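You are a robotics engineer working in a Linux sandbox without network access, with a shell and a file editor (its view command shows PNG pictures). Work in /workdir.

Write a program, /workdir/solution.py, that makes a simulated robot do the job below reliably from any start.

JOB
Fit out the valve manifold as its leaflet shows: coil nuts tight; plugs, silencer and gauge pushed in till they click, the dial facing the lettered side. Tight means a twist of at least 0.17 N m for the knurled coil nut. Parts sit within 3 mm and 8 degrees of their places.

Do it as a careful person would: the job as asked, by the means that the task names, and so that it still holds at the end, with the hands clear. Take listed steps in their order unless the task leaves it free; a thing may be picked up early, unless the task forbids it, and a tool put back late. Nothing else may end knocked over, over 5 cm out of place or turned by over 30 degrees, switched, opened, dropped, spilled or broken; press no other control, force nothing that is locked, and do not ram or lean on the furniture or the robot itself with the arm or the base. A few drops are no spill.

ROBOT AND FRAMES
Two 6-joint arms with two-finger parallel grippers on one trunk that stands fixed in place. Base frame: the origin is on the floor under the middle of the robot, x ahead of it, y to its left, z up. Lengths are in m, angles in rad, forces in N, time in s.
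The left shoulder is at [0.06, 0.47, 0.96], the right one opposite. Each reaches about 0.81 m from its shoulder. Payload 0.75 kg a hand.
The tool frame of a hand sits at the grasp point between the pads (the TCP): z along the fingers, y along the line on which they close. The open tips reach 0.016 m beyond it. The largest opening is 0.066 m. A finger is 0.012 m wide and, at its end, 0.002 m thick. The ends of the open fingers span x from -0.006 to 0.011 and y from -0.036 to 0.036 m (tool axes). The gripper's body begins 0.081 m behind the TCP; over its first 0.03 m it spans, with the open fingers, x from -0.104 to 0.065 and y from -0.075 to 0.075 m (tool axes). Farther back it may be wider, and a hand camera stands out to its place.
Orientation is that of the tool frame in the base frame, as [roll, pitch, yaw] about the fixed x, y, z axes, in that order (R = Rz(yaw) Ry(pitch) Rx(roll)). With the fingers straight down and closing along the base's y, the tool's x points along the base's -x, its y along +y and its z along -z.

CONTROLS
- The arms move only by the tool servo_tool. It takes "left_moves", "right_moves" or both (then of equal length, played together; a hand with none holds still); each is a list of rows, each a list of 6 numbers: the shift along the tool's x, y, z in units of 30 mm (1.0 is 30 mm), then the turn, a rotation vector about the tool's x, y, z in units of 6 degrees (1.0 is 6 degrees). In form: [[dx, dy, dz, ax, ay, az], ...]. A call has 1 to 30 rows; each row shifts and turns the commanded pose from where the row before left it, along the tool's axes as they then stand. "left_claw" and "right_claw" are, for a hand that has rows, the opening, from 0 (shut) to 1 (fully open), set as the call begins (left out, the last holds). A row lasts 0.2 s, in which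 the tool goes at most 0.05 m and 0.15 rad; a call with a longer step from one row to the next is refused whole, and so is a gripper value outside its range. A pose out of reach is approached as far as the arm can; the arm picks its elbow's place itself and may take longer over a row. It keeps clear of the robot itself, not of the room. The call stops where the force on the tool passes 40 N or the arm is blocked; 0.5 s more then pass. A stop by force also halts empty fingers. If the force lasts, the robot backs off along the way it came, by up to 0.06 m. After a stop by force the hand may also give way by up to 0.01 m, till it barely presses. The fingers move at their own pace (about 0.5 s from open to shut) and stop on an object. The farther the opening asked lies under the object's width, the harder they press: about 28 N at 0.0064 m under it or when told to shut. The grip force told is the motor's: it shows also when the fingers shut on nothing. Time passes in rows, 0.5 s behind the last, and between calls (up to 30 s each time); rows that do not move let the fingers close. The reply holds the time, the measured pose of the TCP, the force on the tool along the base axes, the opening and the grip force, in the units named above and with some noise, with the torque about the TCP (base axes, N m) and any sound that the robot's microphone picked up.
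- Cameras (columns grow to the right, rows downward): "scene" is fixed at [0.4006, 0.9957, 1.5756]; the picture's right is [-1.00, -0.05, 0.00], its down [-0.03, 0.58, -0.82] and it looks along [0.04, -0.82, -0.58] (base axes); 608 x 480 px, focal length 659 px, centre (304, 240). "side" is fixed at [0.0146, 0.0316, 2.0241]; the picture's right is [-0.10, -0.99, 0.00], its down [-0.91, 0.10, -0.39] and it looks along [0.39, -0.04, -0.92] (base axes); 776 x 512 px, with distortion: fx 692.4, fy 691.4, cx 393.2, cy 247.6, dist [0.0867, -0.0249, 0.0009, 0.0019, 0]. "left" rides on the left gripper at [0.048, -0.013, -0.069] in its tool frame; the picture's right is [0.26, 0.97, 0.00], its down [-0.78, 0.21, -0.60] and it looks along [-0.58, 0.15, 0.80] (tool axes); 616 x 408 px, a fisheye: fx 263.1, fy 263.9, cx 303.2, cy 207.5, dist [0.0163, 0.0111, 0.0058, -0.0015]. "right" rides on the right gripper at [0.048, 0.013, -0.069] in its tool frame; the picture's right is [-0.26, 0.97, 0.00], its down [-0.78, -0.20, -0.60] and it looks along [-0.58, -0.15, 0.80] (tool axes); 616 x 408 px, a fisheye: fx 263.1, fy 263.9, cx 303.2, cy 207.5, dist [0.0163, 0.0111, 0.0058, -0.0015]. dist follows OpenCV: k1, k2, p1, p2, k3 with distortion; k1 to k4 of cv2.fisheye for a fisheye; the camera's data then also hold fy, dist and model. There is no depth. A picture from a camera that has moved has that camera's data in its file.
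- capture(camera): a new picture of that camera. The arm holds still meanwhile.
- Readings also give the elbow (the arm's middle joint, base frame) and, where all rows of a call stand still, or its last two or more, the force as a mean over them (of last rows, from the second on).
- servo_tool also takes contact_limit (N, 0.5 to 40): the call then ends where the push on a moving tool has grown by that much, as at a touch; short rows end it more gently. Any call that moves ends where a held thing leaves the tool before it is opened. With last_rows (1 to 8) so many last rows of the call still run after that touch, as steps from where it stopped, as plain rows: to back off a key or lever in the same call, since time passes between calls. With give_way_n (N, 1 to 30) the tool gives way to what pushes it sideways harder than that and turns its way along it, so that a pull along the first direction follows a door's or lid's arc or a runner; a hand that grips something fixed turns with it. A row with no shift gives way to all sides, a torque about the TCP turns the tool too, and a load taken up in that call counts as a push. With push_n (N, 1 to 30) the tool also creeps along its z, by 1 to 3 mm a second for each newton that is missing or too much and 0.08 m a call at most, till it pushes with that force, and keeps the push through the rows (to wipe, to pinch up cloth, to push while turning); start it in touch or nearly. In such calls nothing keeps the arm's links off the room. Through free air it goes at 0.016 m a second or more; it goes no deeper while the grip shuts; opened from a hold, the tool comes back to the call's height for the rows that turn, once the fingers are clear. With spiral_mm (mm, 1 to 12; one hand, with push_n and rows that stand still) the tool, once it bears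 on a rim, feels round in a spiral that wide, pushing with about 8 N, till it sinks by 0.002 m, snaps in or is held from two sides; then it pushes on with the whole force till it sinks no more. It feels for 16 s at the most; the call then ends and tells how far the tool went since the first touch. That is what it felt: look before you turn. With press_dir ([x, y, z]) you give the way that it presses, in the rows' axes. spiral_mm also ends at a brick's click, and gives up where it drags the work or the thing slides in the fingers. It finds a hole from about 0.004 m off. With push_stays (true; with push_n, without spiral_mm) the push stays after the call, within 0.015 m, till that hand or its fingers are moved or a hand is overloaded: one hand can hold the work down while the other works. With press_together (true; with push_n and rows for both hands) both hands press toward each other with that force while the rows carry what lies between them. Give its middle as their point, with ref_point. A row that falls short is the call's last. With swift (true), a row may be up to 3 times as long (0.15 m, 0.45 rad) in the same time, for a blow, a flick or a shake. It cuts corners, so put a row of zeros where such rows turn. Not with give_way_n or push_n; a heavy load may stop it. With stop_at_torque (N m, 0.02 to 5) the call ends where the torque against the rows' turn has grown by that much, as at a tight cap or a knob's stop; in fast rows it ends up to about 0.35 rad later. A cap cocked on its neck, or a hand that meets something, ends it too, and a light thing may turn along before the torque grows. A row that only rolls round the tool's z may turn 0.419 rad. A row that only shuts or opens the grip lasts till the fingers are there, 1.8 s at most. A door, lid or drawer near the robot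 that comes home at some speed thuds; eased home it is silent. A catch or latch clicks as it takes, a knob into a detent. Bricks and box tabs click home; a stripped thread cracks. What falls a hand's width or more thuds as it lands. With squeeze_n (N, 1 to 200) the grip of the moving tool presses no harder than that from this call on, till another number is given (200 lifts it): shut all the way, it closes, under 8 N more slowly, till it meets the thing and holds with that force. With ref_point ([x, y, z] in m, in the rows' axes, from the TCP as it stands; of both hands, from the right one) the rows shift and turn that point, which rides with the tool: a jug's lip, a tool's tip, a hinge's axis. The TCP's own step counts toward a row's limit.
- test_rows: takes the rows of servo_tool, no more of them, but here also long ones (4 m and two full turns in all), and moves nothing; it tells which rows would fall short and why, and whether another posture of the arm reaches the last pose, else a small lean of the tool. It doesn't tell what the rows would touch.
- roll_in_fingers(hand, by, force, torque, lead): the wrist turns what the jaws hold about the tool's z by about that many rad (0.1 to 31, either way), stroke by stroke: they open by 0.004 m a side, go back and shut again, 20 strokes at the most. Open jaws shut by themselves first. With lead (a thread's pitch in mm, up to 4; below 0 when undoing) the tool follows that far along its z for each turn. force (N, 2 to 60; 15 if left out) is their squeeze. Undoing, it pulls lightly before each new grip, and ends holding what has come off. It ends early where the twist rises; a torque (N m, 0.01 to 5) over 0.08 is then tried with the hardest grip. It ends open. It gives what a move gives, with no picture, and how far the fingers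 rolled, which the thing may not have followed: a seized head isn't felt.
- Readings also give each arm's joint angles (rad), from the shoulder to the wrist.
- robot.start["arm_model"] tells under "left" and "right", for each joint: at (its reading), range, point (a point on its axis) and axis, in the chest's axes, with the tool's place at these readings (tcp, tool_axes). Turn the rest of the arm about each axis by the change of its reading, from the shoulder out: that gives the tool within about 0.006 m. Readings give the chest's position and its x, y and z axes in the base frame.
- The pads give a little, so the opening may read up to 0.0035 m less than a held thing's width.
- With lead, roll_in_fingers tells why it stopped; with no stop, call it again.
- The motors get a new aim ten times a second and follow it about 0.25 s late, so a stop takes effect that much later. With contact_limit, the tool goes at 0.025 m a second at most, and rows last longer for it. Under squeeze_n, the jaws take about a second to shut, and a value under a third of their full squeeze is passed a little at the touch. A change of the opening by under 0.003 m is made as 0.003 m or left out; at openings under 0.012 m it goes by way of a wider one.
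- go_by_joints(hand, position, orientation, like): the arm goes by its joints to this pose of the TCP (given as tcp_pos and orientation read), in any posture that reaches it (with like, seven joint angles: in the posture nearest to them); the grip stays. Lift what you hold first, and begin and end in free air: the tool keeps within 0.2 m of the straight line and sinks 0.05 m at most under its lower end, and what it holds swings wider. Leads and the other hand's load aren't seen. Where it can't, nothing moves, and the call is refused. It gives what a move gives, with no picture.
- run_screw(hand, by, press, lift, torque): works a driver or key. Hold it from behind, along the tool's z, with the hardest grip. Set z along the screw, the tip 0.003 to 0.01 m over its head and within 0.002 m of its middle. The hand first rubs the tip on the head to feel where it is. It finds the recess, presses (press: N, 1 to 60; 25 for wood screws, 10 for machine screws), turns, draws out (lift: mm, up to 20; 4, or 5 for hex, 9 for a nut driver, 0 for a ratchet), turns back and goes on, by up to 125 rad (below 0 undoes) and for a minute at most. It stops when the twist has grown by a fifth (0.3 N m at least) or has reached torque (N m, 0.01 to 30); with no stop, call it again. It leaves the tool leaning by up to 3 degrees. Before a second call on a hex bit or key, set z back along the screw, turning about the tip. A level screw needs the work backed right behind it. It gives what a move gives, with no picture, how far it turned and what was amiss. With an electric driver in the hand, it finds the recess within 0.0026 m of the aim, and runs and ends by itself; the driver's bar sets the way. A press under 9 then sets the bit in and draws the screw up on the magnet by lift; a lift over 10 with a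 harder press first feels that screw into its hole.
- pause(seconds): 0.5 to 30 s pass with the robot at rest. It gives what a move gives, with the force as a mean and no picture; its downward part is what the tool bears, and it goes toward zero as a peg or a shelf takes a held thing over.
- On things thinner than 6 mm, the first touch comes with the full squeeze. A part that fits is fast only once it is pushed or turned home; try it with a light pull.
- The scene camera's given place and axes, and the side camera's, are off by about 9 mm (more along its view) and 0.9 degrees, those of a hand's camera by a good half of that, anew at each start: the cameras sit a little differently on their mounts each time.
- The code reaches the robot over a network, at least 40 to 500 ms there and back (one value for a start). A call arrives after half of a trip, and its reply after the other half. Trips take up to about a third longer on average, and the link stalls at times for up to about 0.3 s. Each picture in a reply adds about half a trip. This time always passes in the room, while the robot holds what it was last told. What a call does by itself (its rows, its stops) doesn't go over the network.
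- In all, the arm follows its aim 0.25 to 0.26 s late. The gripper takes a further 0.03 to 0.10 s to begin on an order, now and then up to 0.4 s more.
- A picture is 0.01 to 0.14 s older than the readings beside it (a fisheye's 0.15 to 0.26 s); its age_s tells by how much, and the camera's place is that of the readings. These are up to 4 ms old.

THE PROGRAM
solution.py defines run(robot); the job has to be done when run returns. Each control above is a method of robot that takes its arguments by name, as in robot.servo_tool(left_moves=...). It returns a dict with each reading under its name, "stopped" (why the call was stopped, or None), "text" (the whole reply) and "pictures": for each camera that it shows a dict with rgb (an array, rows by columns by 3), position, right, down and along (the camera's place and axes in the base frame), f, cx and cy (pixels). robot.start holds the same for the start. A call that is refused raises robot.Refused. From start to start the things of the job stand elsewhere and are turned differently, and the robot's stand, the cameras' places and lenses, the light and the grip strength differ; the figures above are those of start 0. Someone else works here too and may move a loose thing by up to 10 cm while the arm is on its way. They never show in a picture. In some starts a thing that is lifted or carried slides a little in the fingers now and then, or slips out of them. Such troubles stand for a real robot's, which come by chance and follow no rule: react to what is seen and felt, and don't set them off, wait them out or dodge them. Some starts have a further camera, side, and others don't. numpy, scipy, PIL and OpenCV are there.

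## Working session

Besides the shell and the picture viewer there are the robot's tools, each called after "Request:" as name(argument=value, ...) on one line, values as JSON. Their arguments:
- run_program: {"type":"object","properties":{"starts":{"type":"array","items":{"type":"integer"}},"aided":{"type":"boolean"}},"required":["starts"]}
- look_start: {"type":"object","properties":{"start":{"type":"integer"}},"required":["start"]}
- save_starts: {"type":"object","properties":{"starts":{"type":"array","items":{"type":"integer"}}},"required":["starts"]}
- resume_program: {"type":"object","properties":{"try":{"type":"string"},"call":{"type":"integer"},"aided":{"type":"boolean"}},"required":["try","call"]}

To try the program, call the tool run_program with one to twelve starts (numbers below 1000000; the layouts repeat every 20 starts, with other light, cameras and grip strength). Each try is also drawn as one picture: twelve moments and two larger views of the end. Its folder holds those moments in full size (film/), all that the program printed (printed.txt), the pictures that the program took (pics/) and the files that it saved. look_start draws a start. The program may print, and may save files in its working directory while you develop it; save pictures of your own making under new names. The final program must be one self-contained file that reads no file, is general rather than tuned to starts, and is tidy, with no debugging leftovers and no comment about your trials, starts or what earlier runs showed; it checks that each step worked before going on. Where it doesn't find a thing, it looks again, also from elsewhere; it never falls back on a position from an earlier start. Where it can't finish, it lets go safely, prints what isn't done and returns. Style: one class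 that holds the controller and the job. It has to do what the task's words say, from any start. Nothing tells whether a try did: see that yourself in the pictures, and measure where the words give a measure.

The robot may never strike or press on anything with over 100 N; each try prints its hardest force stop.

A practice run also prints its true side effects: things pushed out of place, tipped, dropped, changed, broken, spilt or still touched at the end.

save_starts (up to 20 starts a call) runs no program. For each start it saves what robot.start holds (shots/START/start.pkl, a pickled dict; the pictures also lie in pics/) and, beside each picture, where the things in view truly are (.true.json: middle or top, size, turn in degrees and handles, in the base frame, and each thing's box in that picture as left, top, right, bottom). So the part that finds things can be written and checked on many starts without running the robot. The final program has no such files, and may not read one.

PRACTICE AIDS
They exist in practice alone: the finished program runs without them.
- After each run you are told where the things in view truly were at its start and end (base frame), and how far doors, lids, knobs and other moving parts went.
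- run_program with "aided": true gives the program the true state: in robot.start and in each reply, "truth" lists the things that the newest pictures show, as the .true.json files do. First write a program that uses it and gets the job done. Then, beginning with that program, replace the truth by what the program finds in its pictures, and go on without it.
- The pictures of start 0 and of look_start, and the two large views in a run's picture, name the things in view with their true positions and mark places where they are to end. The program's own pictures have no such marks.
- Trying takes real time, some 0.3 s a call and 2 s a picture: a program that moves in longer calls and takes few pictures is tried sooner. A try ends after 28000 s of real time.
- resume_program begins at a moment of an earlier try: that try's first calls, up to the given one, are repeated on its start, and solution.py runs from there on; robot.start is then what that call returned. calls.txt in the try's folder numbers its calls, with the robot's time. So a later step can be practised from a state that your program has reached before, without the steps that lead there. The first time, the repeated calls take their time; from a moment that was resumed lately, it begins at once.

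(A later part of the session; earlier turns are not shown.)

```bash
cd /workdir/dev; ls; wc -l geo.py vis.py det.py kin.py ctl.py job1.py job2.py x5.py dbg.py rec.py xt.py b.py; cat geo.py vis.py
```

```text
a2.py
a3.py
a4.py
a5.py
a6.py
a7.py
a8.py
armerr.pkl
armerr.py
armerr2.py
b.py
ba0.py
core.py
ctl.py
dbg.py
det.py
devtools.py
e1.py
e2.py
e3.py
e4.py
explib.py
fing0.py
fing1.py
fitm.py
fitp.py
fitp_left.pkl
fitp_right.pkl
geo.py
job1.py
job2.py
kin.py
m0.pkl
mk.sh
mont.py
rec.py
res.sh
sh.sh
t1.py
vis.py
x1.py
x2.py
x3.py
x4.py
x5.py
xh.py
xt.py
zoom.py
  264 geo.py
  164 vis.py
   96 det.py
   69 kin.py
  224 ctl.py
  127 job1.py
  148 job2.py
   23 x5.py
   47 dbg.py
   18 rec.py
    4 xt.py
    5 b.py
 1189 total
"""Fit out a valve manifold: coils, coil nuts, blanking plugs, silencer and gauge."""
from itertools import permutations
from types import SimpleNamespace as Record

import cv2
import numpy as np
from scipy.ndimage import map_coordinates
from scipy.spatial.transform import Rotation

MM = 0.001
DEG = np.pi / 180
UP = np.array([0.0, 0.0, 1.0])


# ---------------------------------------------------------------- rigid motions

def turn(vector):
    return cv2.Rodrigues(np.asarray(vector, float))[0]


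def turn_of(matrix):
    return Rotation.from_matrix(matrix).as_rotvec()


def frame(position=(0, 0, 0), axes=None):
    pose = np.eye(4)
    pose[:3, 3] = position
    if axes is not None:
        pose[:3, :3] = axes
    return pose


def inverse(pose):
    return frame(-pose[:3, :3].T @ pose[:3, 3], pose[:3, :3].T)


def apply(pose, points):
    return np.asarray(points, float) @ pose[:3, :3].T + pose[:3, 3]


def nudge(step):
    """The pose that a small shift and turn (six numbers) stand for."""
    return frame(step[:3], turn(step[3:]))


def step_of(pose):
    return np.r_[pose[:3, 3], turn_of(pose[:3, :3])]


def unit(vectors):
    return vectors / np.maximum(np.linalg.norm(vectors, axis=-1, keepdims=True), 1e-12)


def wrap(angle, period=2 * np.pi):
    return (angle + period / 2) % period - period / 2


def heading(pose):
    return np.arctan2(pose[1, 0], pose[0, 0])


def raised(pose, height):
    return frame(height * UP) @ pose


def upright(position, yaw):
    return frame(position, turn([0, 0, yaw]))


# ---------------------------------------------------------------- pictures

def make_view(picture):
    """A picture with its lens, its reported place and its colour channels."""
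    rgb = np.asarray(picture["rgb"], np.float32)
    red, green, blue = cv2.split(cv2.GaussianBlur(rgb, (0, 0), 0.7))
    grey = (red + green + blue) / 3
    channels = np.stack([grey, -grey, blue - red, red - green, (red + green) / 2 - blue, grey])
    axes = np.array([picture["right"], picture["down"], picture["along"]], float).T
    view = Record(
        rgb=rgb, grey=grey, channels=channels, size=np.array(grey.shape[::-1]),
        focal=np.array([picture["f"], picture.get("fy", picture["f"])]),
        centre=np.array([picture["cx"], picture["cy"]]), model=picture.get("model"),
        dist=np.asarray(picture.get("dist", np.zeros(5)), float),
        pose=frame(picture["position"], Rotation.from_matrix(axes).as_matrix()))
    view.contrast = 0.05 * cv2.GaussianBlur(grey, (0, 0), 2.5) + 2.0
    return view


def project(view, points):
    """Pixels of points that are given in the camera's frame."""
    x, y, z = np.moveaxis(np.asarray(points, float), -1, 0)
    k = view.dist
    if view.model == "fisheye":
        radius = np.maximum(np.hypot(x, y), 1e-12)
        angle = np.arctan2(radius, z)
        a2 = angle ** 2
        scale = angle * (1 + a2 * (k[0] + a2 * (k[1] + a2 * (k[2] + a2 * k[3])))) / radius
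        u, v = x * scale, y * scale
    else:
        x, y = x / np.maximum(z, 1e-3), y / np.maximum(z, 1e-3)
        r2 = np.minimum(x * x + y * y, 1.5)
        scale = 1 + r2 * (k[0] + r2 * (k[1] + r2 * k[4]))
        u = x * scale + 2 * k[2] * x * y + k[3] * (r2 + 2 * x * x)
        v = y * scale + k[2] * (r2 + 2 * y * y) + 2 * k[3] * x * y
    return np.stack([u, v], -1) * view.focal + view.centre


def rays(view, pixels):
    """Unit rays, in the camera's frame, through pixels."""
    aim = (np.asarray(pixels, float) - view.centre) / view.focal
    flat = aim.copy()
    for _ in range(8):
        if view.model == "fisheye":
            angle = np.maximum(np.linalg.norm(flat, axis=-1, keepdims=True), 1e-9)
            ray = np.concatenate([flat * np.sin(angle) / angle, np.cos(angle)], -1)
        else:
            ray = np.concatenate([flat, np.ones_like(flat[..., :1])], -1)
        flat += aim - (project(view, ray) - view.centre) / view.focal
    return unit(ray)


def in_picture(view, pixels, margin=4):
    inside = np.all((pixels > margin) & (pixels < view.size - 1 - margin), axis=-1)
    if view.model == "fisheye":
        inside &= np.linalg.norm(pixels - view.centre, axis=-1) < 1.1 * view.focal[0] - margin
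    return inside


# ---------------------------------------------------------------- shapes

LIGHT, DARK, BLUE, RED, BRASS, ANY, UNSEEN = range(7)


def solid(foot, head, tint, round_sides=False, creases=ANY, spacing=2.0):
    """A convex solid between two outlines (mm), with points along its edges."""
    foot, head = np.asarray(foot, float) * MM, np.asarray(head, float) * MM
    middle = (foot.mean(0) + head.mean(0)) / 2
    following = np.roll(np.arange(len(foot)), -1)
    normals = unit(np.vstack([np.cross(foot[following] - foot + head[following] - head, head - foot),
                              [np.cross(cap[1] - cap[0], cap[2] - cap[1]) for cap in (foot, head)]]))
    anchors = np.vstack([foot, foot[:1], head[:1]])
    normals *= np.sign(np.sum(normals * (anchors - middle), 1))[:, None]
    rows = []
    for i, j in enumerate(following):
        for a, b, other, smooth in ((foot[i], foot[j], -2, False), (head[i], head[j], -1, False),
                                    (foot[j], head[j], j, round_sides)):
            count = int(np.linalg.norm(b - a) / (spacing * MM) + 0.47)
            if other < 0 and round_sides:
                count = max(count, 1)
            for share in (np.arange(count) + 0.5) / max(count, 1):
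                rows.append(np.r_[a + share * (b - a), unit(b - a), normals[i], normals[other],
                                  tint, UNSEEN if smooth else creases])
    planes = np.c_[normals, np.sum(normals * anchors, 1)]
    return Record(edges=np.array(rows).reshape(-1, 14), planes=planes, middle=middle, tint=tint,
                  radius=np.linalg.norm(np.vstack([foot, head]) - middle, axis=1).max())


def box(x, y, z, tint, **options):
    corners = [(x[0], y[0]), (x[1], y[0]), (x[1], y[1]), (x[0], y[1])]
    return solid([c + (z[0],) for c in corners], [c + (z[1],) for c in corners], tint, **options)


def drum(x, y, z, radius, tint, sides=32, lying=False, **options):
    """A cylinder or cone along z; lying, it runs along x, and x is then its height."""
    angles = (np.arange(sides) + 0.5) * 2 * np.pi / sides
    rims = [np.c_[x + r * np.cos(angles), y + r * np.sin(angles), np.full(sides, level)]
            for r, level in zip(np.broadcast_to(radius, 2), z)]
    return solid(*[rim[:, ::-1] if lying else rim for rim in rims], tint, round_sides=sides > 8, **options)


def disc(x, y, z, radius, tint, **options):
    return drum(x, y, (z, z + 0.02), radius, tint, creases=UNSEEN, **options)


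def moved(shape, pose):
    """The solids of a shape, carried into another frame."""
    axes, result = pose[:3, :3], []
    for part in shape:
        edges = part.edges.copy()
        edges[:, :12] = (edges[:, :12].reshape(-1, 3) @ axes.T).reshape(-1, 12)
        edges[:, :3] += pose[:3, 3]
        normals = part.planes[:, :3] @ axes.T
        result.append(Record(edges=edges, planes=np.c_[normals, part.planes[:, 3] + normals @ pose[:3, 3]],
                             middle=apply(pose, part.middle), radius=part.radius, tint=part.tint))
    return result


def hidden(shape, eye, points, margin=-0.05 * MM):
    """Which points the solids, grown by a margin, hide from the eye."""
    result = np.zeros(len(points), bool)
    sight = points - eye
    direction = unit(sight)
    for part in shape:
        offset = part.middle - eye
        near = np.flatnonzero(~result & (offset @ offset - (direction @ offset) ** 2
                                         < (part.radius + 2 * abs(margin)) ** 2))
        rate = sight[near] @ part.planes[:, :3].T
        share = (part.planes[:, 3] + margin - part.planes[:, :3] @ eye) / np.where(rate == 0, 1e-12, rate)
        enter = np.where(rate < 0, share, 0).max(1, initial=0)
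        leave = np.where(rate >= 0, share, 1).min(1, initial=1)
        result[near[enter < leave]] = True
    return result


def clearance(shape, others, most=10 * MM):
    """About how far two groups of solids stay apart, up to the most that matters."""
    gap = most
    for one in shape:
        for other in others:
            if np.linalg.norm(one.middle - other.middle) - one.radius - other.radius < gap:
                gap = min(gap, *[(a.edges[::2, :3] @ b.planes[:, :3].T - b.planes[:, 3]).max(1).min()
                                 for a, b in ((one, other), (other, one))])
    return gap


def outline(view, shape, pose, covers=()):
    """The edge points of a shape (pose in the camera's frame) that the camera should see."""
    eye = inverse(pose)[:3, 3]
    edges = np.vstack([part.edges for part in shape])
    first = np.sum(edges[:, 6:9] * (eye - edges[:, :3]), 1) > 0
    second = np.sum(edges[:, 9:12] * (eye - edges[:, :3]), 1) > 0
    tints = np.where(first & second, edges[:, 13], edges[:, 12]).astype(int)
    keep = np.flatnonzero((first | second) & (tints != UNSEEN))
    keep = keep[in_picture(view, project(view, apply(pose, edges[keep, :3])))]
    keep = keep[~hidden(shape, eye, edges[keep, :3])]
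    keep = keep[~hidden(covers, np.zeros(3), apply(pose, edges[keep, :3]), 1.0 * MM)]
    edges, tints = edges[keep], tints[keep]
    points = edges[:, :3]
    pixels = project(view, apply(pose, points))
    along = unit(project(view, apply(pose, points + 0.1 * MM * edges[:, 3:6])) - pixels)
    outward = project(view, apply(pose, points + 0.1 * MM * (edges[:, 6:9] + edges[:, 9:12]))) - pixels
    normals = along[:, ::-1] * [1, -1]
    normals *= np.where(np.sum(normals * outward, 1) < 0, -1, 1)[:, None]
    distinct = np.ones(len(points), bool)
    for tint in (RED, BRASS):
        own = np.flatnonzero(tints == tint)
        if len(own):
            beyond = eye + 2 * rays(view, pixels[own] + 1.5 * normals[own]) @ pose[:3, :3]
            distinct[own] = ~hidden([part for part in shape if part.tint == tint], eye, beyond)
    return Record(points=points[distinct], pixels=pixels[distinct], normals=normals[distinct], tints=tints[distinct])


def edge_strength(view, seen, offsets):
    """How well the picture shows each expected edge, at offsets along its normal."""
    spots = seen.pixels[:, None] + seen.normals[:, None] * np.r_[offsets - 0.75, offsets + 0.75][:, None]
    layers = np.broadcast_to(seen.tints[:, None], spots.shape[:2])
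    values = map_coordinates(view.channels, [layers, spots[..., 1], spots[..., 0]], order=1, mode="nearest")
    drop = values[:, :len(offsets)] - values[:, len(offsets):]
    drop = np.where(layers[:, :1] == ANY, np.abs(drop), drop)
    return drop / map_coordinates(view.contrast, seen.pixels.T[::-1], order=1, mode="nearest")[:, None]


def match_edges(view, seen, reach):
    """For each expected edge point: how far off the picture's edge lies, and how clear it is."""
    offsets = np.arange(-reach - 0.5, reach + 0.51, 0.5)
    strength = edge_strength(view, seen, offsets)
    inner = strength[:, 1:-1]
    peaks = (inner >= strength[:, :-2]) & (inner > strength[:, 2:]) & (inner > 0.7)
    merit = np.where(peaks, np.sqrt(np.abs(inner)) * np.exp(-0.5 * (offsets[1:-1] / reach) ** 2), 0)
    best = merit.argmax(1) + 1
    index = np.arange(len(best))
    before, top, after = (strength[index, best + k] for k in (-1, 0, 1))
    fine = 0.25 * (before - after) / np.minimum(before - 2 * top + after, -1e-6)
    return offsets[best] + np.clip(fine, -0.25, 0.25), np.where(merit.max(1) > 0, np.clip(top / 3, 0, 1), 0)


# ---------------------------------------------------------------- fitting shapes to pictures

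def pixel_rates(view, seen, pose):
    """How far each edge point moves along its normal for each small move of the shape."""
    points = apply(pose, seen.points)
    rates = np.stack([np.sum((project(view, points + 1e-5 * axis) - seen.pixels) * seen.normals, 1)
                      for axis in pose[:3, :3].T], 1) / 1e-5
    return np.c_[rates, np.cross(seen.points, rates)]


def refine(view, shape, pose, guess, covariance, covers=(), reaches=(4, 3, 2, 1.5)):
    """Pull a shape's pose onto the picture's edges; the guess holds it by its covariance."""
    prior = np.linalg.inv(covariance)
    evidence, support, count = np.zeros((6, 6)), 0.0, 0
    for reach in reaches:
        seen = outline(view, shape, pose, covers)
        count = len(seen.points)
        if count < 12:
            return Record(pose=guess, covariance=covariance, evidence=0 * evidence, support=0.0, count=count)
        offsets, clarity = match_edges(view, seen, reach)
        rates = pixel_rates(view, seen, pose)
        drift, step = step_of(inverse(guess) @ pose), np.zeros(6)
        for width in (reach, reach / 2, max(reach / 4, 0.5)):
            weights = clarity / (1 + ((offsets - rates @ step) / width) ** 2) ** 2
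            evidence = rates.T @ (rates * weights[:, None])
            step = np.linalg.solve(evidence + prior, rates.T @ (weights * offsets) - prior @ drift)
        support = float(np.mean(np.minimum(2 * clarity, 1) * (np.abs(offsets - rates @ step) < 0.9)))
        pose = pose @ nudge(step)
    return Record(pose=pose, covariance=np.linalg.inv(evidence + prior), evidence=evidence,
                  support=support, count=count)


def slopes(view):
    if not hasattr(view, "slopes"):
        smooth = [cv2.GaussianBlur(channel, (0, 0), 1.2) for channel in view.channels]
        view.slopes = np.stack([np.stack(np.gradient(s)[::-1], -1) / view.contrast[..., None] for s in smooth])
    return view.slopes


def slide(view, shape, pose, radius, covers=(), keep=1):
    """The best few poses that a shift across the picture, by up to radius pixels, gives."""
    seen = outline(view, shape, pose, covers)
    if len(seen.points) < 12:
        return []
    some = slice(None, None, len(seen.points) // 300 + 1)
    steps = np.arange(-(radius // 2), radius // 2 + 1) * 2
    shifts = np.stack(np.meshgrid(steps, steps), -1)
    spots = np.clip(np.rint(seen.pixels[some] + shifts[:, :, None]).astype(int), 0, view.size - 1)
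    drop = -np.sum(slopes(view)[seen.tints[some], spots[..., 1], spots[..., 0]] * seen.normals[some], -1)
    scores = np.clip(np.where(seen.tints[some] == ANY, 0.5 * np.abs(drop), drop), -0.3, 1).mean(-1).astype(np.float32)
    peaks = np.argwhere(scores >= cv2.dilate(scores, np.ones((5, 5), np.uint8)))
    peaks = sorted(peaks, key=lambda peak: -scores[tuple(peak)])[:keep]
    middle = apply(pose, seen.points.mean(0))
    aim = project(view, middle)
    return [(scores[tuple(peak)],
             frame(rays(view, aim + shifts[tuple(peak)]) * np.linalg.norm(middle) - middle) @ pose) for peak in peaks]


def locate(view, shape, guess, covariance, covers=(), radius=12, variants=None, tries=2):
    """Search round a guess (or variants of it) and refine the likeliest matches."""
    found = [match for pose in variants or [guess] for match in slide(view, shape, pose, radius, covers, tries)]
    found = [pose for _, pose in sorted(found, key=lambda match: -match[0])[:tries]] or [guess]
    fits = [refine(view, shape, pose, guess, covariance, covers) for pose in found]
    return max(fits, key=lambda fit: fit.support)


def spread(shift, angle):
    return np.diag(np.r_[np.broadcast_to(shift, 3) * MM, np.broadcast_to(angle, 3) * DEG] ** 2)


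# ---------------------------------------------------------------- the kit, in mm

PORTS = {"P": (-30, 66, 3), "A": (-30, 18, 4), "B": (-30, -24, 4), "R": (-30, -66, 5)}
STEMS = [(22, 56), (22, 0), (22, -56)]
BLOCK_TOP, PORT_TOP, STEM_TOP = 40, 51.3, 85


def manifold_shape():
    shape = [box((-54, 54), (-108, 108), (0, 7.8), DARK, creases=UNSEEN, spacing=3),
             box((-47.7, 47.5), (-87.8, 87.8), (7.8, BLOCK_TOP), ANY, spacing=3)]
    for x, y, bore in PORTS.values():
        shape += [drum(x, y, (BLOCK_TOP, 49.5), bore + 4.3, ANY, sides=20, creases=UNSEEN),
                  drum(x, y, (49.5, PORT_TOP), bore + 5.2, BLUE, creases=UNSEEN),
                  disc(x, y, PORT_TOP, bore + 0.2, ANY, sides=16)]
    for x, y in STEMS:
        shape += [drum(x, y, (BLOCK_TOP, 73.8), 6.4, ANY, creases=UNSEEN),
                  drum(x, y, (73.8, 76), (6.4, 3), UNSEEN, sides=12, creases=UNSEEN),
                  drum(x, y, (76, STEM_TOP), 3, ANY, sides=12, creases=UNSEEN)]
        shape += [box((x - 13.7, x + 13.7), (y + side * 16, y + side * 20), (BLOCK_TOP, 44), DARK, creases=UNSEEN)
                  for side in (-1, 1)]
    return shape


def finger_shape(opening):
    """Both fingers in the tool's frame: the wedges that show sharp edges, and the bulk behind."""
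    shape = []
    for side in (1, -1):
        def section(x, y, z):
            return [(a, side * (opening / MM / 2 + b), z)
                    for a, b in ((x[0], y[0]), (x[1], y[0]), (x[1], y[1]), (x[0], y[1]))]
        root = section((-22.6, 19), (5.75, 26.7), -40)
        wedge = solid(section((-2.1, 7.8), (0.05, 1.7), 16.6), root, DARK, creases=UNSEEN)
        wedge.edges[wedge.edges[:, 2] < -34 * MM, 12] = UNSEEN
        shape += [wedge, solid(section((-22.6, 23), (5.75, 30), -40), section((-30, 32), (7, 40), -90),
                               UNSEEN, creases=UNSEEN)]
    return shape


def hand_shape(opening):
    """The fingers, the camera and the gripper's body, in the tool's frame."""
    return finger_shape(opening) + [box((28, 78), (-34, 34), (-100, -60), UNSEEN, spacing=5),
                                    box((-104, 65), (-75, 75), (-111, -81), UNSEEN, spacing=10)]


def coil_shape():
    return [box((-15.75, 15.75), (-14.75, 14.75), (0, 36.05), DARK, creases=UNSEEN),
            box((15.75, 29.3), (-11.45, 11.45), (6.2, 30.1), BRASS, creases=UNSEEN),
            box((-15.8, -15.75), (-10.2, 10.2), (12.5, 25), LIGHT, creases=UNSEEN),
            disc(0, 0, 36.05, 6.83, DARK, sides=20)]


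def turned_shape(tint, *tiers):
    """A round part, from tiers of (heights, radii)."""
    return [drum(0, 0, heights, radii, tint, creases=UNSEEN, spacing=1.5) for heights, radii in tiers]


def nut_shape():
    return (turned_shape(BRASS, ((0, 2.9), 8), ((2.9, 12.3), 12), ((12.3, 13.3), (12, 11.3)))
            + [disc(0, 0, 13.3, 4.3, DARK, sides=20)])


def plug_shape():
    return turned_shape(RED, ((0.15, 3.15), 7.8), ((3.15, 17.6), 6.4), ((17.6, 19.9), 7.86))


def silencer_shape():
    return turned_shape(BRASS, ((0, 5.8), 9.28), ((5.8, 28.65), 8.37), ((28.65, 35.6), (8.37, 5.97)))


def gauge_shape():
    return [box((-5.7, 5.7), (-5.7, 5.7), (0.1, 11), BRASS, creases=UNSEEN),
            drum(29.5, 0, (-11.1, 10.4), 19.87, DARK, sides=48, lying=True, creases=UNSEEN),
            drum(29.5, 0, (-11.15, -11.1), 18.2, LIGHT, sides=48, lying=True, creases=UNSEEN)]


def part_kind(name, shape, tint, grips, **sizes):
    """Grips: (turn, offset along x, width) for each way to take it; a round part has just one.
    Sizes: its height and half width, how high its foot waits above the mat, how far above its
    seat it first meets the manifold, and how high over its foot the fingertips take it."""
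    grips = [(yaw * DEG, offset * MM, width * MM) for yaw, offset, width in grips]
    return Record(name=name, shape=shape, tint=tint, grips=grips, round=len(grips) == 1,
                  **{key: value * MM for key, value in sizes.items()})


COIL = part_kind("coil", coil_shape(), DARK, [(0, 0, 29.5), (180, 0, 29.5), (90, 6.8, 45), (-90, 6.8, 45)],
                 height=36, radius=16, waits=0, meets=45, tips=16)
NUT = part_kind("coil nut", nut_shape(), BRASS, [(0, 0, 24)], height=13.3, radius=12, waits=0, meets=9, tips=3.5)
PLUG = part_kind("plug", plug_shape(), RED, [(0, 0, 15.7)], height=20, radius=7, waits=19.7, meets=11, tips=5)
SILENCER = part_kind("silencer", silencer_shape(), BRASS, [(0, 0, 16.7)],
                     height=35.6, radius=8.5, waits=19.7, meets=11, tips=9)
GAUGE = part_kind("gauge", gauge_shape(), DARK, [(0, 0, 39.7), (180, 0, 39.7), (90, 0, 21.5), (-90, 0, 21.5)],
                  height=49.4, radius=17, waits=19.7, meets=11, tips=21)
```

```bash
cd /workdir/dev; cat det.py kin.py
```

```text
# ---------------------------------------------------------------- finding things in a whole picture

def blue_spots(view):
    """The middles of the blue patches in a picture, largest first."""
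    red, green, blue = cv2.split(cv2.GaussianBlur(view.rgb, (0, 0), 1.0))
    mask = (blue - red > 0.33 * blue + 6) & (blue > 1.05 * green)
    _, _, stats, _ = cv2.connectedComponentsWithStats(mask.astype(np.uint8))
    stats = sorted((s for s in stats[1:] if s[4] >= 8), key=lambda s: -s[4])[:14]
    return np.array([s[:2] + (s[2:4] - 1) / 2 for s in stats]).reshape(-1, 2)


def find_manifold(view, camera, shape, covers=()):
    """The manifold's pose in the camera's frame, from its row of blue rings; None if it isn't there."""
    spots = blue_spots(view)
    if len(spots) < 3:
        return None
    rings = np.array([(x, y, PORT_TOP) for x, y, _ in PORTS.values()]) * MM
    sights = rays(view, spots) @ camera[:3, :3].T
    below = np.flatnonzero(sights[:, 2] < -0.15)
    guesses = []
    for i, j in permutations(below, 2):
        first, last = sights[i] / -sights[i, 2], sights[j] / -sights[j, 2]
        for a, b in ((0, 3), (0, 2), (1, 3)):
            height = (rings[a, 1] - rings[b, 1]) / np.linalg.norm(first - last)
            pose = upright((0, 0, 0), np.arctan2(*(first - last)[1::-1]) - np.pi / 2)
            pose[:3, 3] = camera[:3, 3] + height * first - apply(pose, rings[a])
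            pose = inverse(camera) @ pose
            expected = project(view, apply(pose, rings))
            misses = np.linalg.norm(expected[:, None] - spots, axis=2).min(1) / np.linalg.norm(spots[i] - spots[j])
            if np.sum(misses < 0.06) >= 3 and 0.04 < height < 1.6:
                guesses.append((np.minimum(misses, 0.06).sum(), pose))
    best = None
    for _, pose in sorted(guesses, key=lambda guess: guess[0])[:4]:
        pivot = frame(rings.mean(0))
        leans = [pose @ pivot @ frame(axes=turn([0, a * DEG, 0])) @ inverse(pivot) for a in (-6, -3, 0, 3, 6)]
        fit = locate(view, shape, pose, spread(15, 5), covers, radius=6, variants=leans)
        fit = refine(view, shape, fit.pose, pose, spread(15, 5), covers)
        if best is None or fit.support > best.support:
            best = fit
        if best.support > 0.75:
            break
    return best if best is not None and best.support > 0.55 else None


def tint_mask(view, tint):
    """How much each pixel looks like the tint, from 0 to 1."""
    red, green, blue = cv2.split(cv2.GaussianBlur(view.rgb, (0, 0), 1.0) + 4)
    if tint == RED:
        share = (1 - np.maximum(green, blue) / red - 0.25) / 0.2
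    elif tint == BRASS:
        share = np.minimum((1 - blue / green - 0.1) / 0.15, (red / green - 0.88) / 0.1)
        share = np.minimum(share, (green / red - 0.5) / 0.1)
    else:
        surround = cv2.medianBlur(np.clip(view.grey, 0, 255).astype(np.uint8), 151) + 4.0
        share = (0.7 - (view.grey + 4) / surround) / 0.2
        _, labels, stats, _ = cv2.connectedComponentsWithStats((share < 0).astype(np.uint8), connectivity=4)
        share[(labels > 0) & (stats[labels, 4] < 2500)] = 1
    return np.clip(share, 0, 1)


def likely_spots(view, kind, level, covers):
    """Where, with its foot at that level, patches of the part's colour and size would put it."""
    pixels = np.stack(np.meshgrid(np.arange(0, view.size[0], 2), np.arange(0, view.size[1], 2)), -1)
    sights = rays(view, pixels)
    middle = level + max(kind.height - kind.radius, kind.height / 2)
    reach = (view.pose[2, 3] - middle) / np.maximum(-sights @ view.pose[2, :3], 1e-3)
    radius = view.focal[0] * kind.radius / np.maximum(reach, 0.03)
    mask = tint_mask(view, kind.tint)

    def ring(share):
        spots = [(pixels + share * radius[..., None] * [np.cos(a), np.sin(a)]).astype(np.float32)
                 for a in np.arange(12) * np.pi / 6]
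        return np.mean([cv2.remap(mask, spot, None, cv2.INTER_LINEAR) for spot in spots], 0)

    scores = cv2.GaussianBlur((ring(0.5) + 2 * ring(0.85)) / 3 - 0.7 * ring(1.7), (0, 0), 1.5)
    scores[(reach > 2.0) | (radius < 4) | ~in_picture(view, pixels, 12)] = 0
    rows, columns = np.nonzero((scores >= cv2.dilate(scores, np.ones((9, 9), np.uint8))) & (scores > 0.15))
    order = np.argsort(-scores[rows, columns])
    points = (sights * reach[..., None])[rows, columns][order]
    points = points[~hidden(covers, np.zeros(3), points, 1.0 * MM)]
    return [np.r_[point[:2], level] for point in apply(view.pose, points)]


def fit_part(view, kind, guess, covariance, covers, yaws=(0,), radius=12):
    """Fit a part near a guess, both in the room's frame, trying it at those turns."""
    variants = [inverse(view.pose) @ guess @ upright((0, 0, 0), yaw) for yaw in yaws]
    found = [match + (pose,) for pose in variants for match in slide(view, kind.shape, pose, radius, covers, 2)]
    fits = [refine(view, kind.shape, pose, variant, covariance, covers)
            for _, pose, variant in sorted(found, key=lambda match: -match[0])[:3]]
    best = max(fits, key=lambda fit: fit.support * min(fit.count, 40), default=None)
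    if best is None or best.count < 25:
        return Record(pose=guess, support=0.0, count=0)
    best.pose = view.pose @ best.pose
    return best


# ---------------------------------------------------------------- the arms

JOINTS = [0, 1, 3, 4, 5, 6]  # the third listed joint never turns
DOWN = np.diag([-1.0, 1.0, -1.0])
TIP = 16.6 * MM  # from the TCP to the fingertips
STRAIGHT_ELBOW = 0.21
SOFTNESS = np.array([6.4, 3, 2.4, 13, 13, 60]) / 1000  # of each joint, in rad per N m
OPEN = 66 * MM
CLEAR = 0.14  # a height over the mat at which the TCP passes over everything
SLIDING_FORCE = 19.0
WORK_AREA = (0.2, 0.42)  # how far from the manifold, in x and y, its parts are looked for


def forward(arm, joints):
    """The tool's pose at these joint angles, and its motion for each joint."""
    pose, points, axes = np.eye(4), [], []
    for point, axis, angle in zip(arm.points, arm.axes, joints - arm.zero):
        points.append(apply(pose, point))
        axes.append(pose[:3, :3] @ axis)
        rotation = turn(axis * angle)
        pose = pose @ frame(point - rotation @ point, rotation)
    pose = pose @ arm.tool
    return pose, np.hstack([np.cross(axes, pose[:3, 3] - points), axes]).T


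def solve(arm, goal, joints):
    """Joint angles near the given ones that reach the goal; None if there are none."""
    joints = np.array(joints, float)
    for _ in range(40):
        pose, rates = forward(arm, joints)
        miss = np.r_[goal[:3, 3] - pose[:3, 3], turn_of(goal[:3, :3] @ pose[:3, :3].T)]
        if np.abs(miss).max() < 1e-6:
            return joints
        step = np.linalg.solve(rates.T @ rates + 1e-6 * np.eye(6), rates.T @ miss)
        joints += step / max(1, np.abs(step[:5]).max() / 0.4)
        joints[2] = max(joints[2], STRAIGHT_ELBOW)
    return None


def bearing(arm, point):
    """The direction from the shoulder to a point, seen from above."""
    return np.arctan2(point[1] - arm.points[0, 1], point[0] - arm.points[0, 0])


def play(arm, joints):
    """How far the command runs ahead of each joint when that turns backward and forward."""
    reach = np.linalg.norm((forward(arm, joints)[0][:3, 3] - arm.points[0])[:2])
    return MM * np.array([[-2.5, -63 * reach, -6, -4.5, -6, -4.5], [2.5, 15 * reach, 9, 2.5, 1, 4.5]])


def rows_for(arm, aims):
    """The rows that take the arm's command through these joint angles, each with the angles it leads to."""
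    commanded, rows = forward(arm, arm.aim)[0], []
    for aim in aims:
        aim = np.r_[aim[:2], max(aim[2], STRAIGHT_ELBOW), aim[3:]]
        step = step_of(inverse(commanded) @ forward(arm, aim)[0])
        count = int(max(np.linalg.norm(step[:3]) / 0.045, np.linalg.norm(step[3:]) / 0.14)) + 1
        for share in np.arange(1, count + 1) / count:
            part = inverse(nudge(step * (share - 1 / count))) @ nudge(step * share)
            rows.append(((step_of(part) / np.repeat([30 * MM, 6 * DEG], 3)).tolist(), aim))
        commanded = commanded @ nudge(step)
    return rows


def hand_axes(yaw, lean=0.0):
    """Fingers down with the camera looking along yaw, then leant so that they point that way."""
    return turn([0, 0, yaw]) @ turn([0, -lean, 0]) @ DOWN
```

```bash
cd /workdir/dev; cat ctl.py
```

```text
class Trouble(Exception):
    """A step did not go as it should."""


class ManifoldFitter:
    """Drives the two arms by what their cameras see, and fits out the manifold."""

    def __init__(self, robot):
        self.robot = robot
        self.arms = [self.make_arm(name, index) for index, name in enumerate(("left", "right"))]
        self.body = manifold_shape()
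        self.fitted, self.loose = [], []
        # What is estimated: six joint offsets for each arm, then the manifold's x, y, z and yaw.
        self.state = np.zeros(16)
        self.doubt = np.diag(np.r_[np.tile([0.015, 0.015, 0.02, 0.05, 0.05, 0.07], 2), 0.1, 0.1, 0.1, 0.5] ** 2)

    # ------------------------------------------------------------ readings

    def make_arm(self, name, index):
        start = self.robot.start
        model, chest = start["arm_model"][name], frame(start["chest position"], np.array(start["chest axes"]).T)
        arm = Record(
            name=name, offsets=slice(6 * index, 6 * index + 6), zero=np.array(model["at"])[JOINTS],
            limits=np.array(model["range"])[JOINTS].T, points=apply(chest, model["point"])[JOINTS],
            axes=unit(np.array(model["axis"])[JOINTS] @ chest[:3, :3].T),
            tool=chest @ frame(model["tcp"], Rotation.from_matrix(np.array(model["tool_axes"]).T).as_matrix()),
            straining=False, held=None)
        self.read(arm, start)
        arm.aim = arm.joints
        arm.parked = forward(arm, arm.joints)[0]
        # The tool's pose in the frame of its camera.
        arm.mount = inverse(make_view(start["pictures"][name]).pose) @ arm.parked
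        arm.mount_doubt = spread((4, 4, 6), 0.4)
        return arm

    def read(self, arm, reply):
        axes = Rotation.from_euler("xyz", reply[arm.name + "_orientation"]).as_matrix()
        joints = np.array(reply[arm.name + "_joint angles"])[JOINTS]
        exact = solve(arm, frame(reply[arm.name + "_tcp_pos"], axes), joints)
        arm.joints = joints if exact is None else exact
        arm.opening = reply[arm.name + "_gripper_width"]
        arm.force = np.array(reply[arm.name + "_wrist_force"])

    def pose(self, arm):
        """Where the tool truly is, as far as the joint offsets are known."""
        return forward(arm, arm.joints + self.state[arm.offsets])[0]

    def manifold(self):
        return upright(self.state[12:15], self.state[15])

    # ------------------------------------------------------------ motion

    def order(self, control, **arguments):
        """Make one call, and keep track of where each arm's command now lies."""
        reply = getattr(self.robot, control)(**arguments)
        for arm in self.arms:
            self.read(arm, reply)
            if not arm.straining or reply["stopped"]:
                arm.aim = arm.joints + np.clip(arm.aim - arm.joints, *play(arm, arm.joints))
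        self.note_call(control, arguments, reply)
        return reply

    def joints_for(self, arm, goal, margin=0.06):
        """The joint readings that put the tool at the goal; None if it is out of easy reach."""
        swing = bearing(arm, goal[:3, 3]) - bearing(arm, arm.tool[:3, 3])
        seed = np.array([arm.zero[0] + arm.axes[0, 2] * swing, 0.6, 1.1, 0, 1.3, 0])
        seed[5] = turn_of(forward(arm, seed)[0][:3, :3].T @ goal[:3, :3])[2]
        joints = solve(arm, goal, seed)
        if joints is None:
            return None
        joints -= self.state[arm.offsets]
        joints[5] = wrap(joints[5])
        inside = np.all((joints > arm.limits[0] + margin) & (joints < arm.limits[1] - margin))
        return joints if inside and joints[2] > STRAIGHT_ELBOW + margin else None

    def reach(self, arm, goal):
        joints = self.joints_for(arm, goal, margin=0.02)
        if joints is None:
            raise Trouble("a place is out of the %s arm's reach" % arm.name)
        return joints

    def path(self, arm, goals, stride):
        """Joint readings along straight lines through the goals."""
        offsets, path = self.state[arm.offsets], [arm.joints]
        for goal in goals:
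            first, last = path[-1], self.reach(arm, goal)
            origin = forward(arm, first + offsets)[0][:3, 3]
            count = int(max(np.linalg.norm(goal[:3, 3] - origin) / stride, np.abs(last - first).max() / 0.12)) + 1
            for share in np.arange(1, count + 1) / count:
                seed = first + share * (last - first) + offsets
                between = frame(origin + share * (goal[:3, 3] - origin), forward(arm, seed)[0][:3, :3])
                joints = solve(arm, between, seed)
                path.append((seed if joints is None else joints) - offsets)
        return path[1:]

    def drive(self, *plans, rest=0, **options):
        """Lead the commands of one or both arms through lists of joint angles. Returns the last reply."""
        tracks = [(arm, rows_for(arm, aims)) for arm, aims in plans]
        length = max(len(rows) for _, rows in tracks) + rest
        for first in range(0, length, 30):
            for arm, rows in tracks:
                some = (rows + [([0.0] * 6, rows[-1][1])] * length)[first:min(first + 30, length)]
                options[arm.name + "_moves"], arm.aim = [row for row, _ in some], some[-1][1]
            reply = self.order("servo_tool", **options)
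            if reply["stopped"]:
                break
        return reply

    def move(self, arm, *goals, stride=0.025, **options):
        """Go through the goals, with each joint's command led by its play. Returns the last reply."""
        joints, slack, aims = arm.joints, arm.aim - arm.joints, []
        for following in self.path(arm, goals, stride):
            low, high = play(arm, following)
            change = following - joints
            slack = np.where(change > 1e-3, high, np.where(change < -1e-3, low, np.clip(slack, low, high)))
            joints = np.where(np.abs(change) > 1e-3, following, joints)
            aims.append(following + slack)
        return self.drive((arm, aims), **options)

    def go(self, arm, *goals, **options):
        """A move through free air."""
        reply = self.move(arm, *goals, **options)
        if reply["stopped"]:
            raise Trouble("the %s arm was stopped: %s" % (arm.name, reply["stopped"]))

    def settle(self, arm, goal, tolerance=0.5 * MM, tries=4):
        """Go to the goal, and again until the readings agree with it."""
        for _ in range(tries):
            miss = step_of(inverse(goal) @ self.pose(arm))
            self.note("settle", miss[:3] / MM, miss[3:] / DEG)
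            if max(np.linalg.norm(miss[:2]), abs(miss[2]) / 3, 0.04 * np.linalg.norm(miss[3:])) < tolerance:
                return
            self.go(arm, goal, rest=1)

    def grip(self, arm, opening, rows=2, **options):
        claw = float(np.clip(opening / OPEN, 0, 1))
        options.update({arm.name + "_moves": [[0.0] * 6] * rows, arm.name + "_claw": claw})
        return self.order("servo_tool", **options)

    def travel(self, arm, goal, opening=None):
        """Rise above everything on the mat, cross over and come down to the goal."""
        level, here = self.state[14] + CLEAR, self.pose(arm)
        corners = [raised(pose, level - pose[2, 3]) for pose in (here, goal) if pose[2, 3] < level]
        claw = {} if opening is None else {arm.name + "_claw": float(min(opening / OPEN, 1))}
        self.go(arm, *corners, goal, rest=1, **claw)

    # ------------------------------------------------------------ seeing

    def look(self, arm):
        """A picture from the hand, with the camera's true pose and what the hand hides."""
        view = make_view(self.robot.capture(camera=arm.name)["pictures"][arm.name])
        self.place_view(arm, view)
        self.note_view(arm, view)
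        return view

    def place_view(self, arm, view):
        view.pose = self.pose(arm) @ inverse(arm.mount)
        view.covers = moved(finger_shape(arm.opening), arm.mount)

    def learn_mount(self, arm, view):
        """Find where the camera sits on the hand, from the outline of the fingers."""
        variants = [frame((0, 0, depth * MM)) @ arm.mount for depth in range(-16, 17, 4)]
        fit = locate(view, finger_shape(arm.opening), arm.mount, arm.mount_doubt, radius=30, variants=variants, tries=3)
        self.note("mount", fit.support, step_of(inverse(arm.mount) @ fit.pose) * 1000)
        if fit.support > 0.6:
            arm.mount, arm.mount_doubt = fit.pose, fit.covariance + spread(0.3, 0.02)
            self.place_view(arm, view)
        return fit.support > 0.6

    def solids(self, without=None):
        """The parts on the mat and on the manifold, in the room's frame."""
        placed = [(part.kind, part.pose) for part in self.loose if part is not without]
        placed += [(kind, self.manifold() @ seat) for kind, seat in self.fitted]
        return [solid for kind, pose in placed for solid in moved(kind.shape, pose)]

    def covers(self, arm, view, without=None):
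        """Everything that may hide a part from the camera, in the camera's frame."""
        return view.covers + moved(self.solids(without) + moved(self.body, self.manifold()), inverse(view.pose))

    def see_manifold(self, arm, view):
        """The manifold's pose as this picture shows it, or None. It also improves the estimates."""
        covers = view.covers + moved(self.solids(), inverse(view.pose))
        if arm.held is not None:
            covers += moved(arm.held.kind.shape, arm.mount @ arm.held.pose)
        guess = inverse(view.pose) @ self.manifold()
        fit = locate(view, self.body, guess, spread(8, 2), covers, radius=16)
        fit = refine(view, self.body, fit.pose, guess, spread(8, 2), covers, reaches=(3, 2))
        if fit.support < 0.65:
            found = find_manifold(view, view.pose, self.body, view.covers)
            if found is not None:
                found = refine(view, self.body, found.pose, found.pose, spread(8, 2), covers)
                fit = max(fit, found, key=lambda f: f.support)
        self.note_fit("manifold", view, self.body, fit.pose, covers, fit)
        if fit.support < 0.55 or fit.count < 100:
            return None
        self.absorb(arm, arm.mount, fit)
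        self.place_view(arm, view)
        return view.pose @ fit.pose

    def absorb(self, arm, mount, fit):
        """A Kalman step on the joint offsets and the manifold's place, from one sight of it."""
        sight, prior = inverse(mount) @ fit.pose, self.state.copy()

        def miss(state):
            tool = forward(arm, arm.joints + state[arm.offsets])[0]
            return step_of(inverse(upright(state[12:15], state[15])) @ tool @ sight)

        lever = np.stack([step_of(inverse(sight) @ nudge(1e-6 * e) @ sight) for e in np.eye(6)], 1) / 1e-6
        noise = 4 * fit.covariance + lever @ spread(1.0, 0.25) @ lever.T
        loose = np.diag(np.r_[np.zeros(12), 0.05, 0.05, 0, 0.3] ** 2)
        for doubt in (self.doubt, self.doubt + loose):
            state = prior
            for _ in range(3):
                rates = np.stack([miss(state + 1e-6 * e) - miss(state) for e in np.eye(16)], 1) / 1e-6
                surprise = rates @ (state - prior) - miss(state)
                weight = np.linalg.inv(rates @ doubt @ rates.T + noise)
                gain = doubt @ rates.T @ weight
                state = prior + gain @ surprise
            self.note("absorb", surprise @ weight @ surprise, state[arm.offsets] * 1000, state[12:] * 1000)
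            if surprise @ weight @ surprise < 25:
                self.state, self.doubt = state, doubt - gain @ rates @ doubt
                return
```

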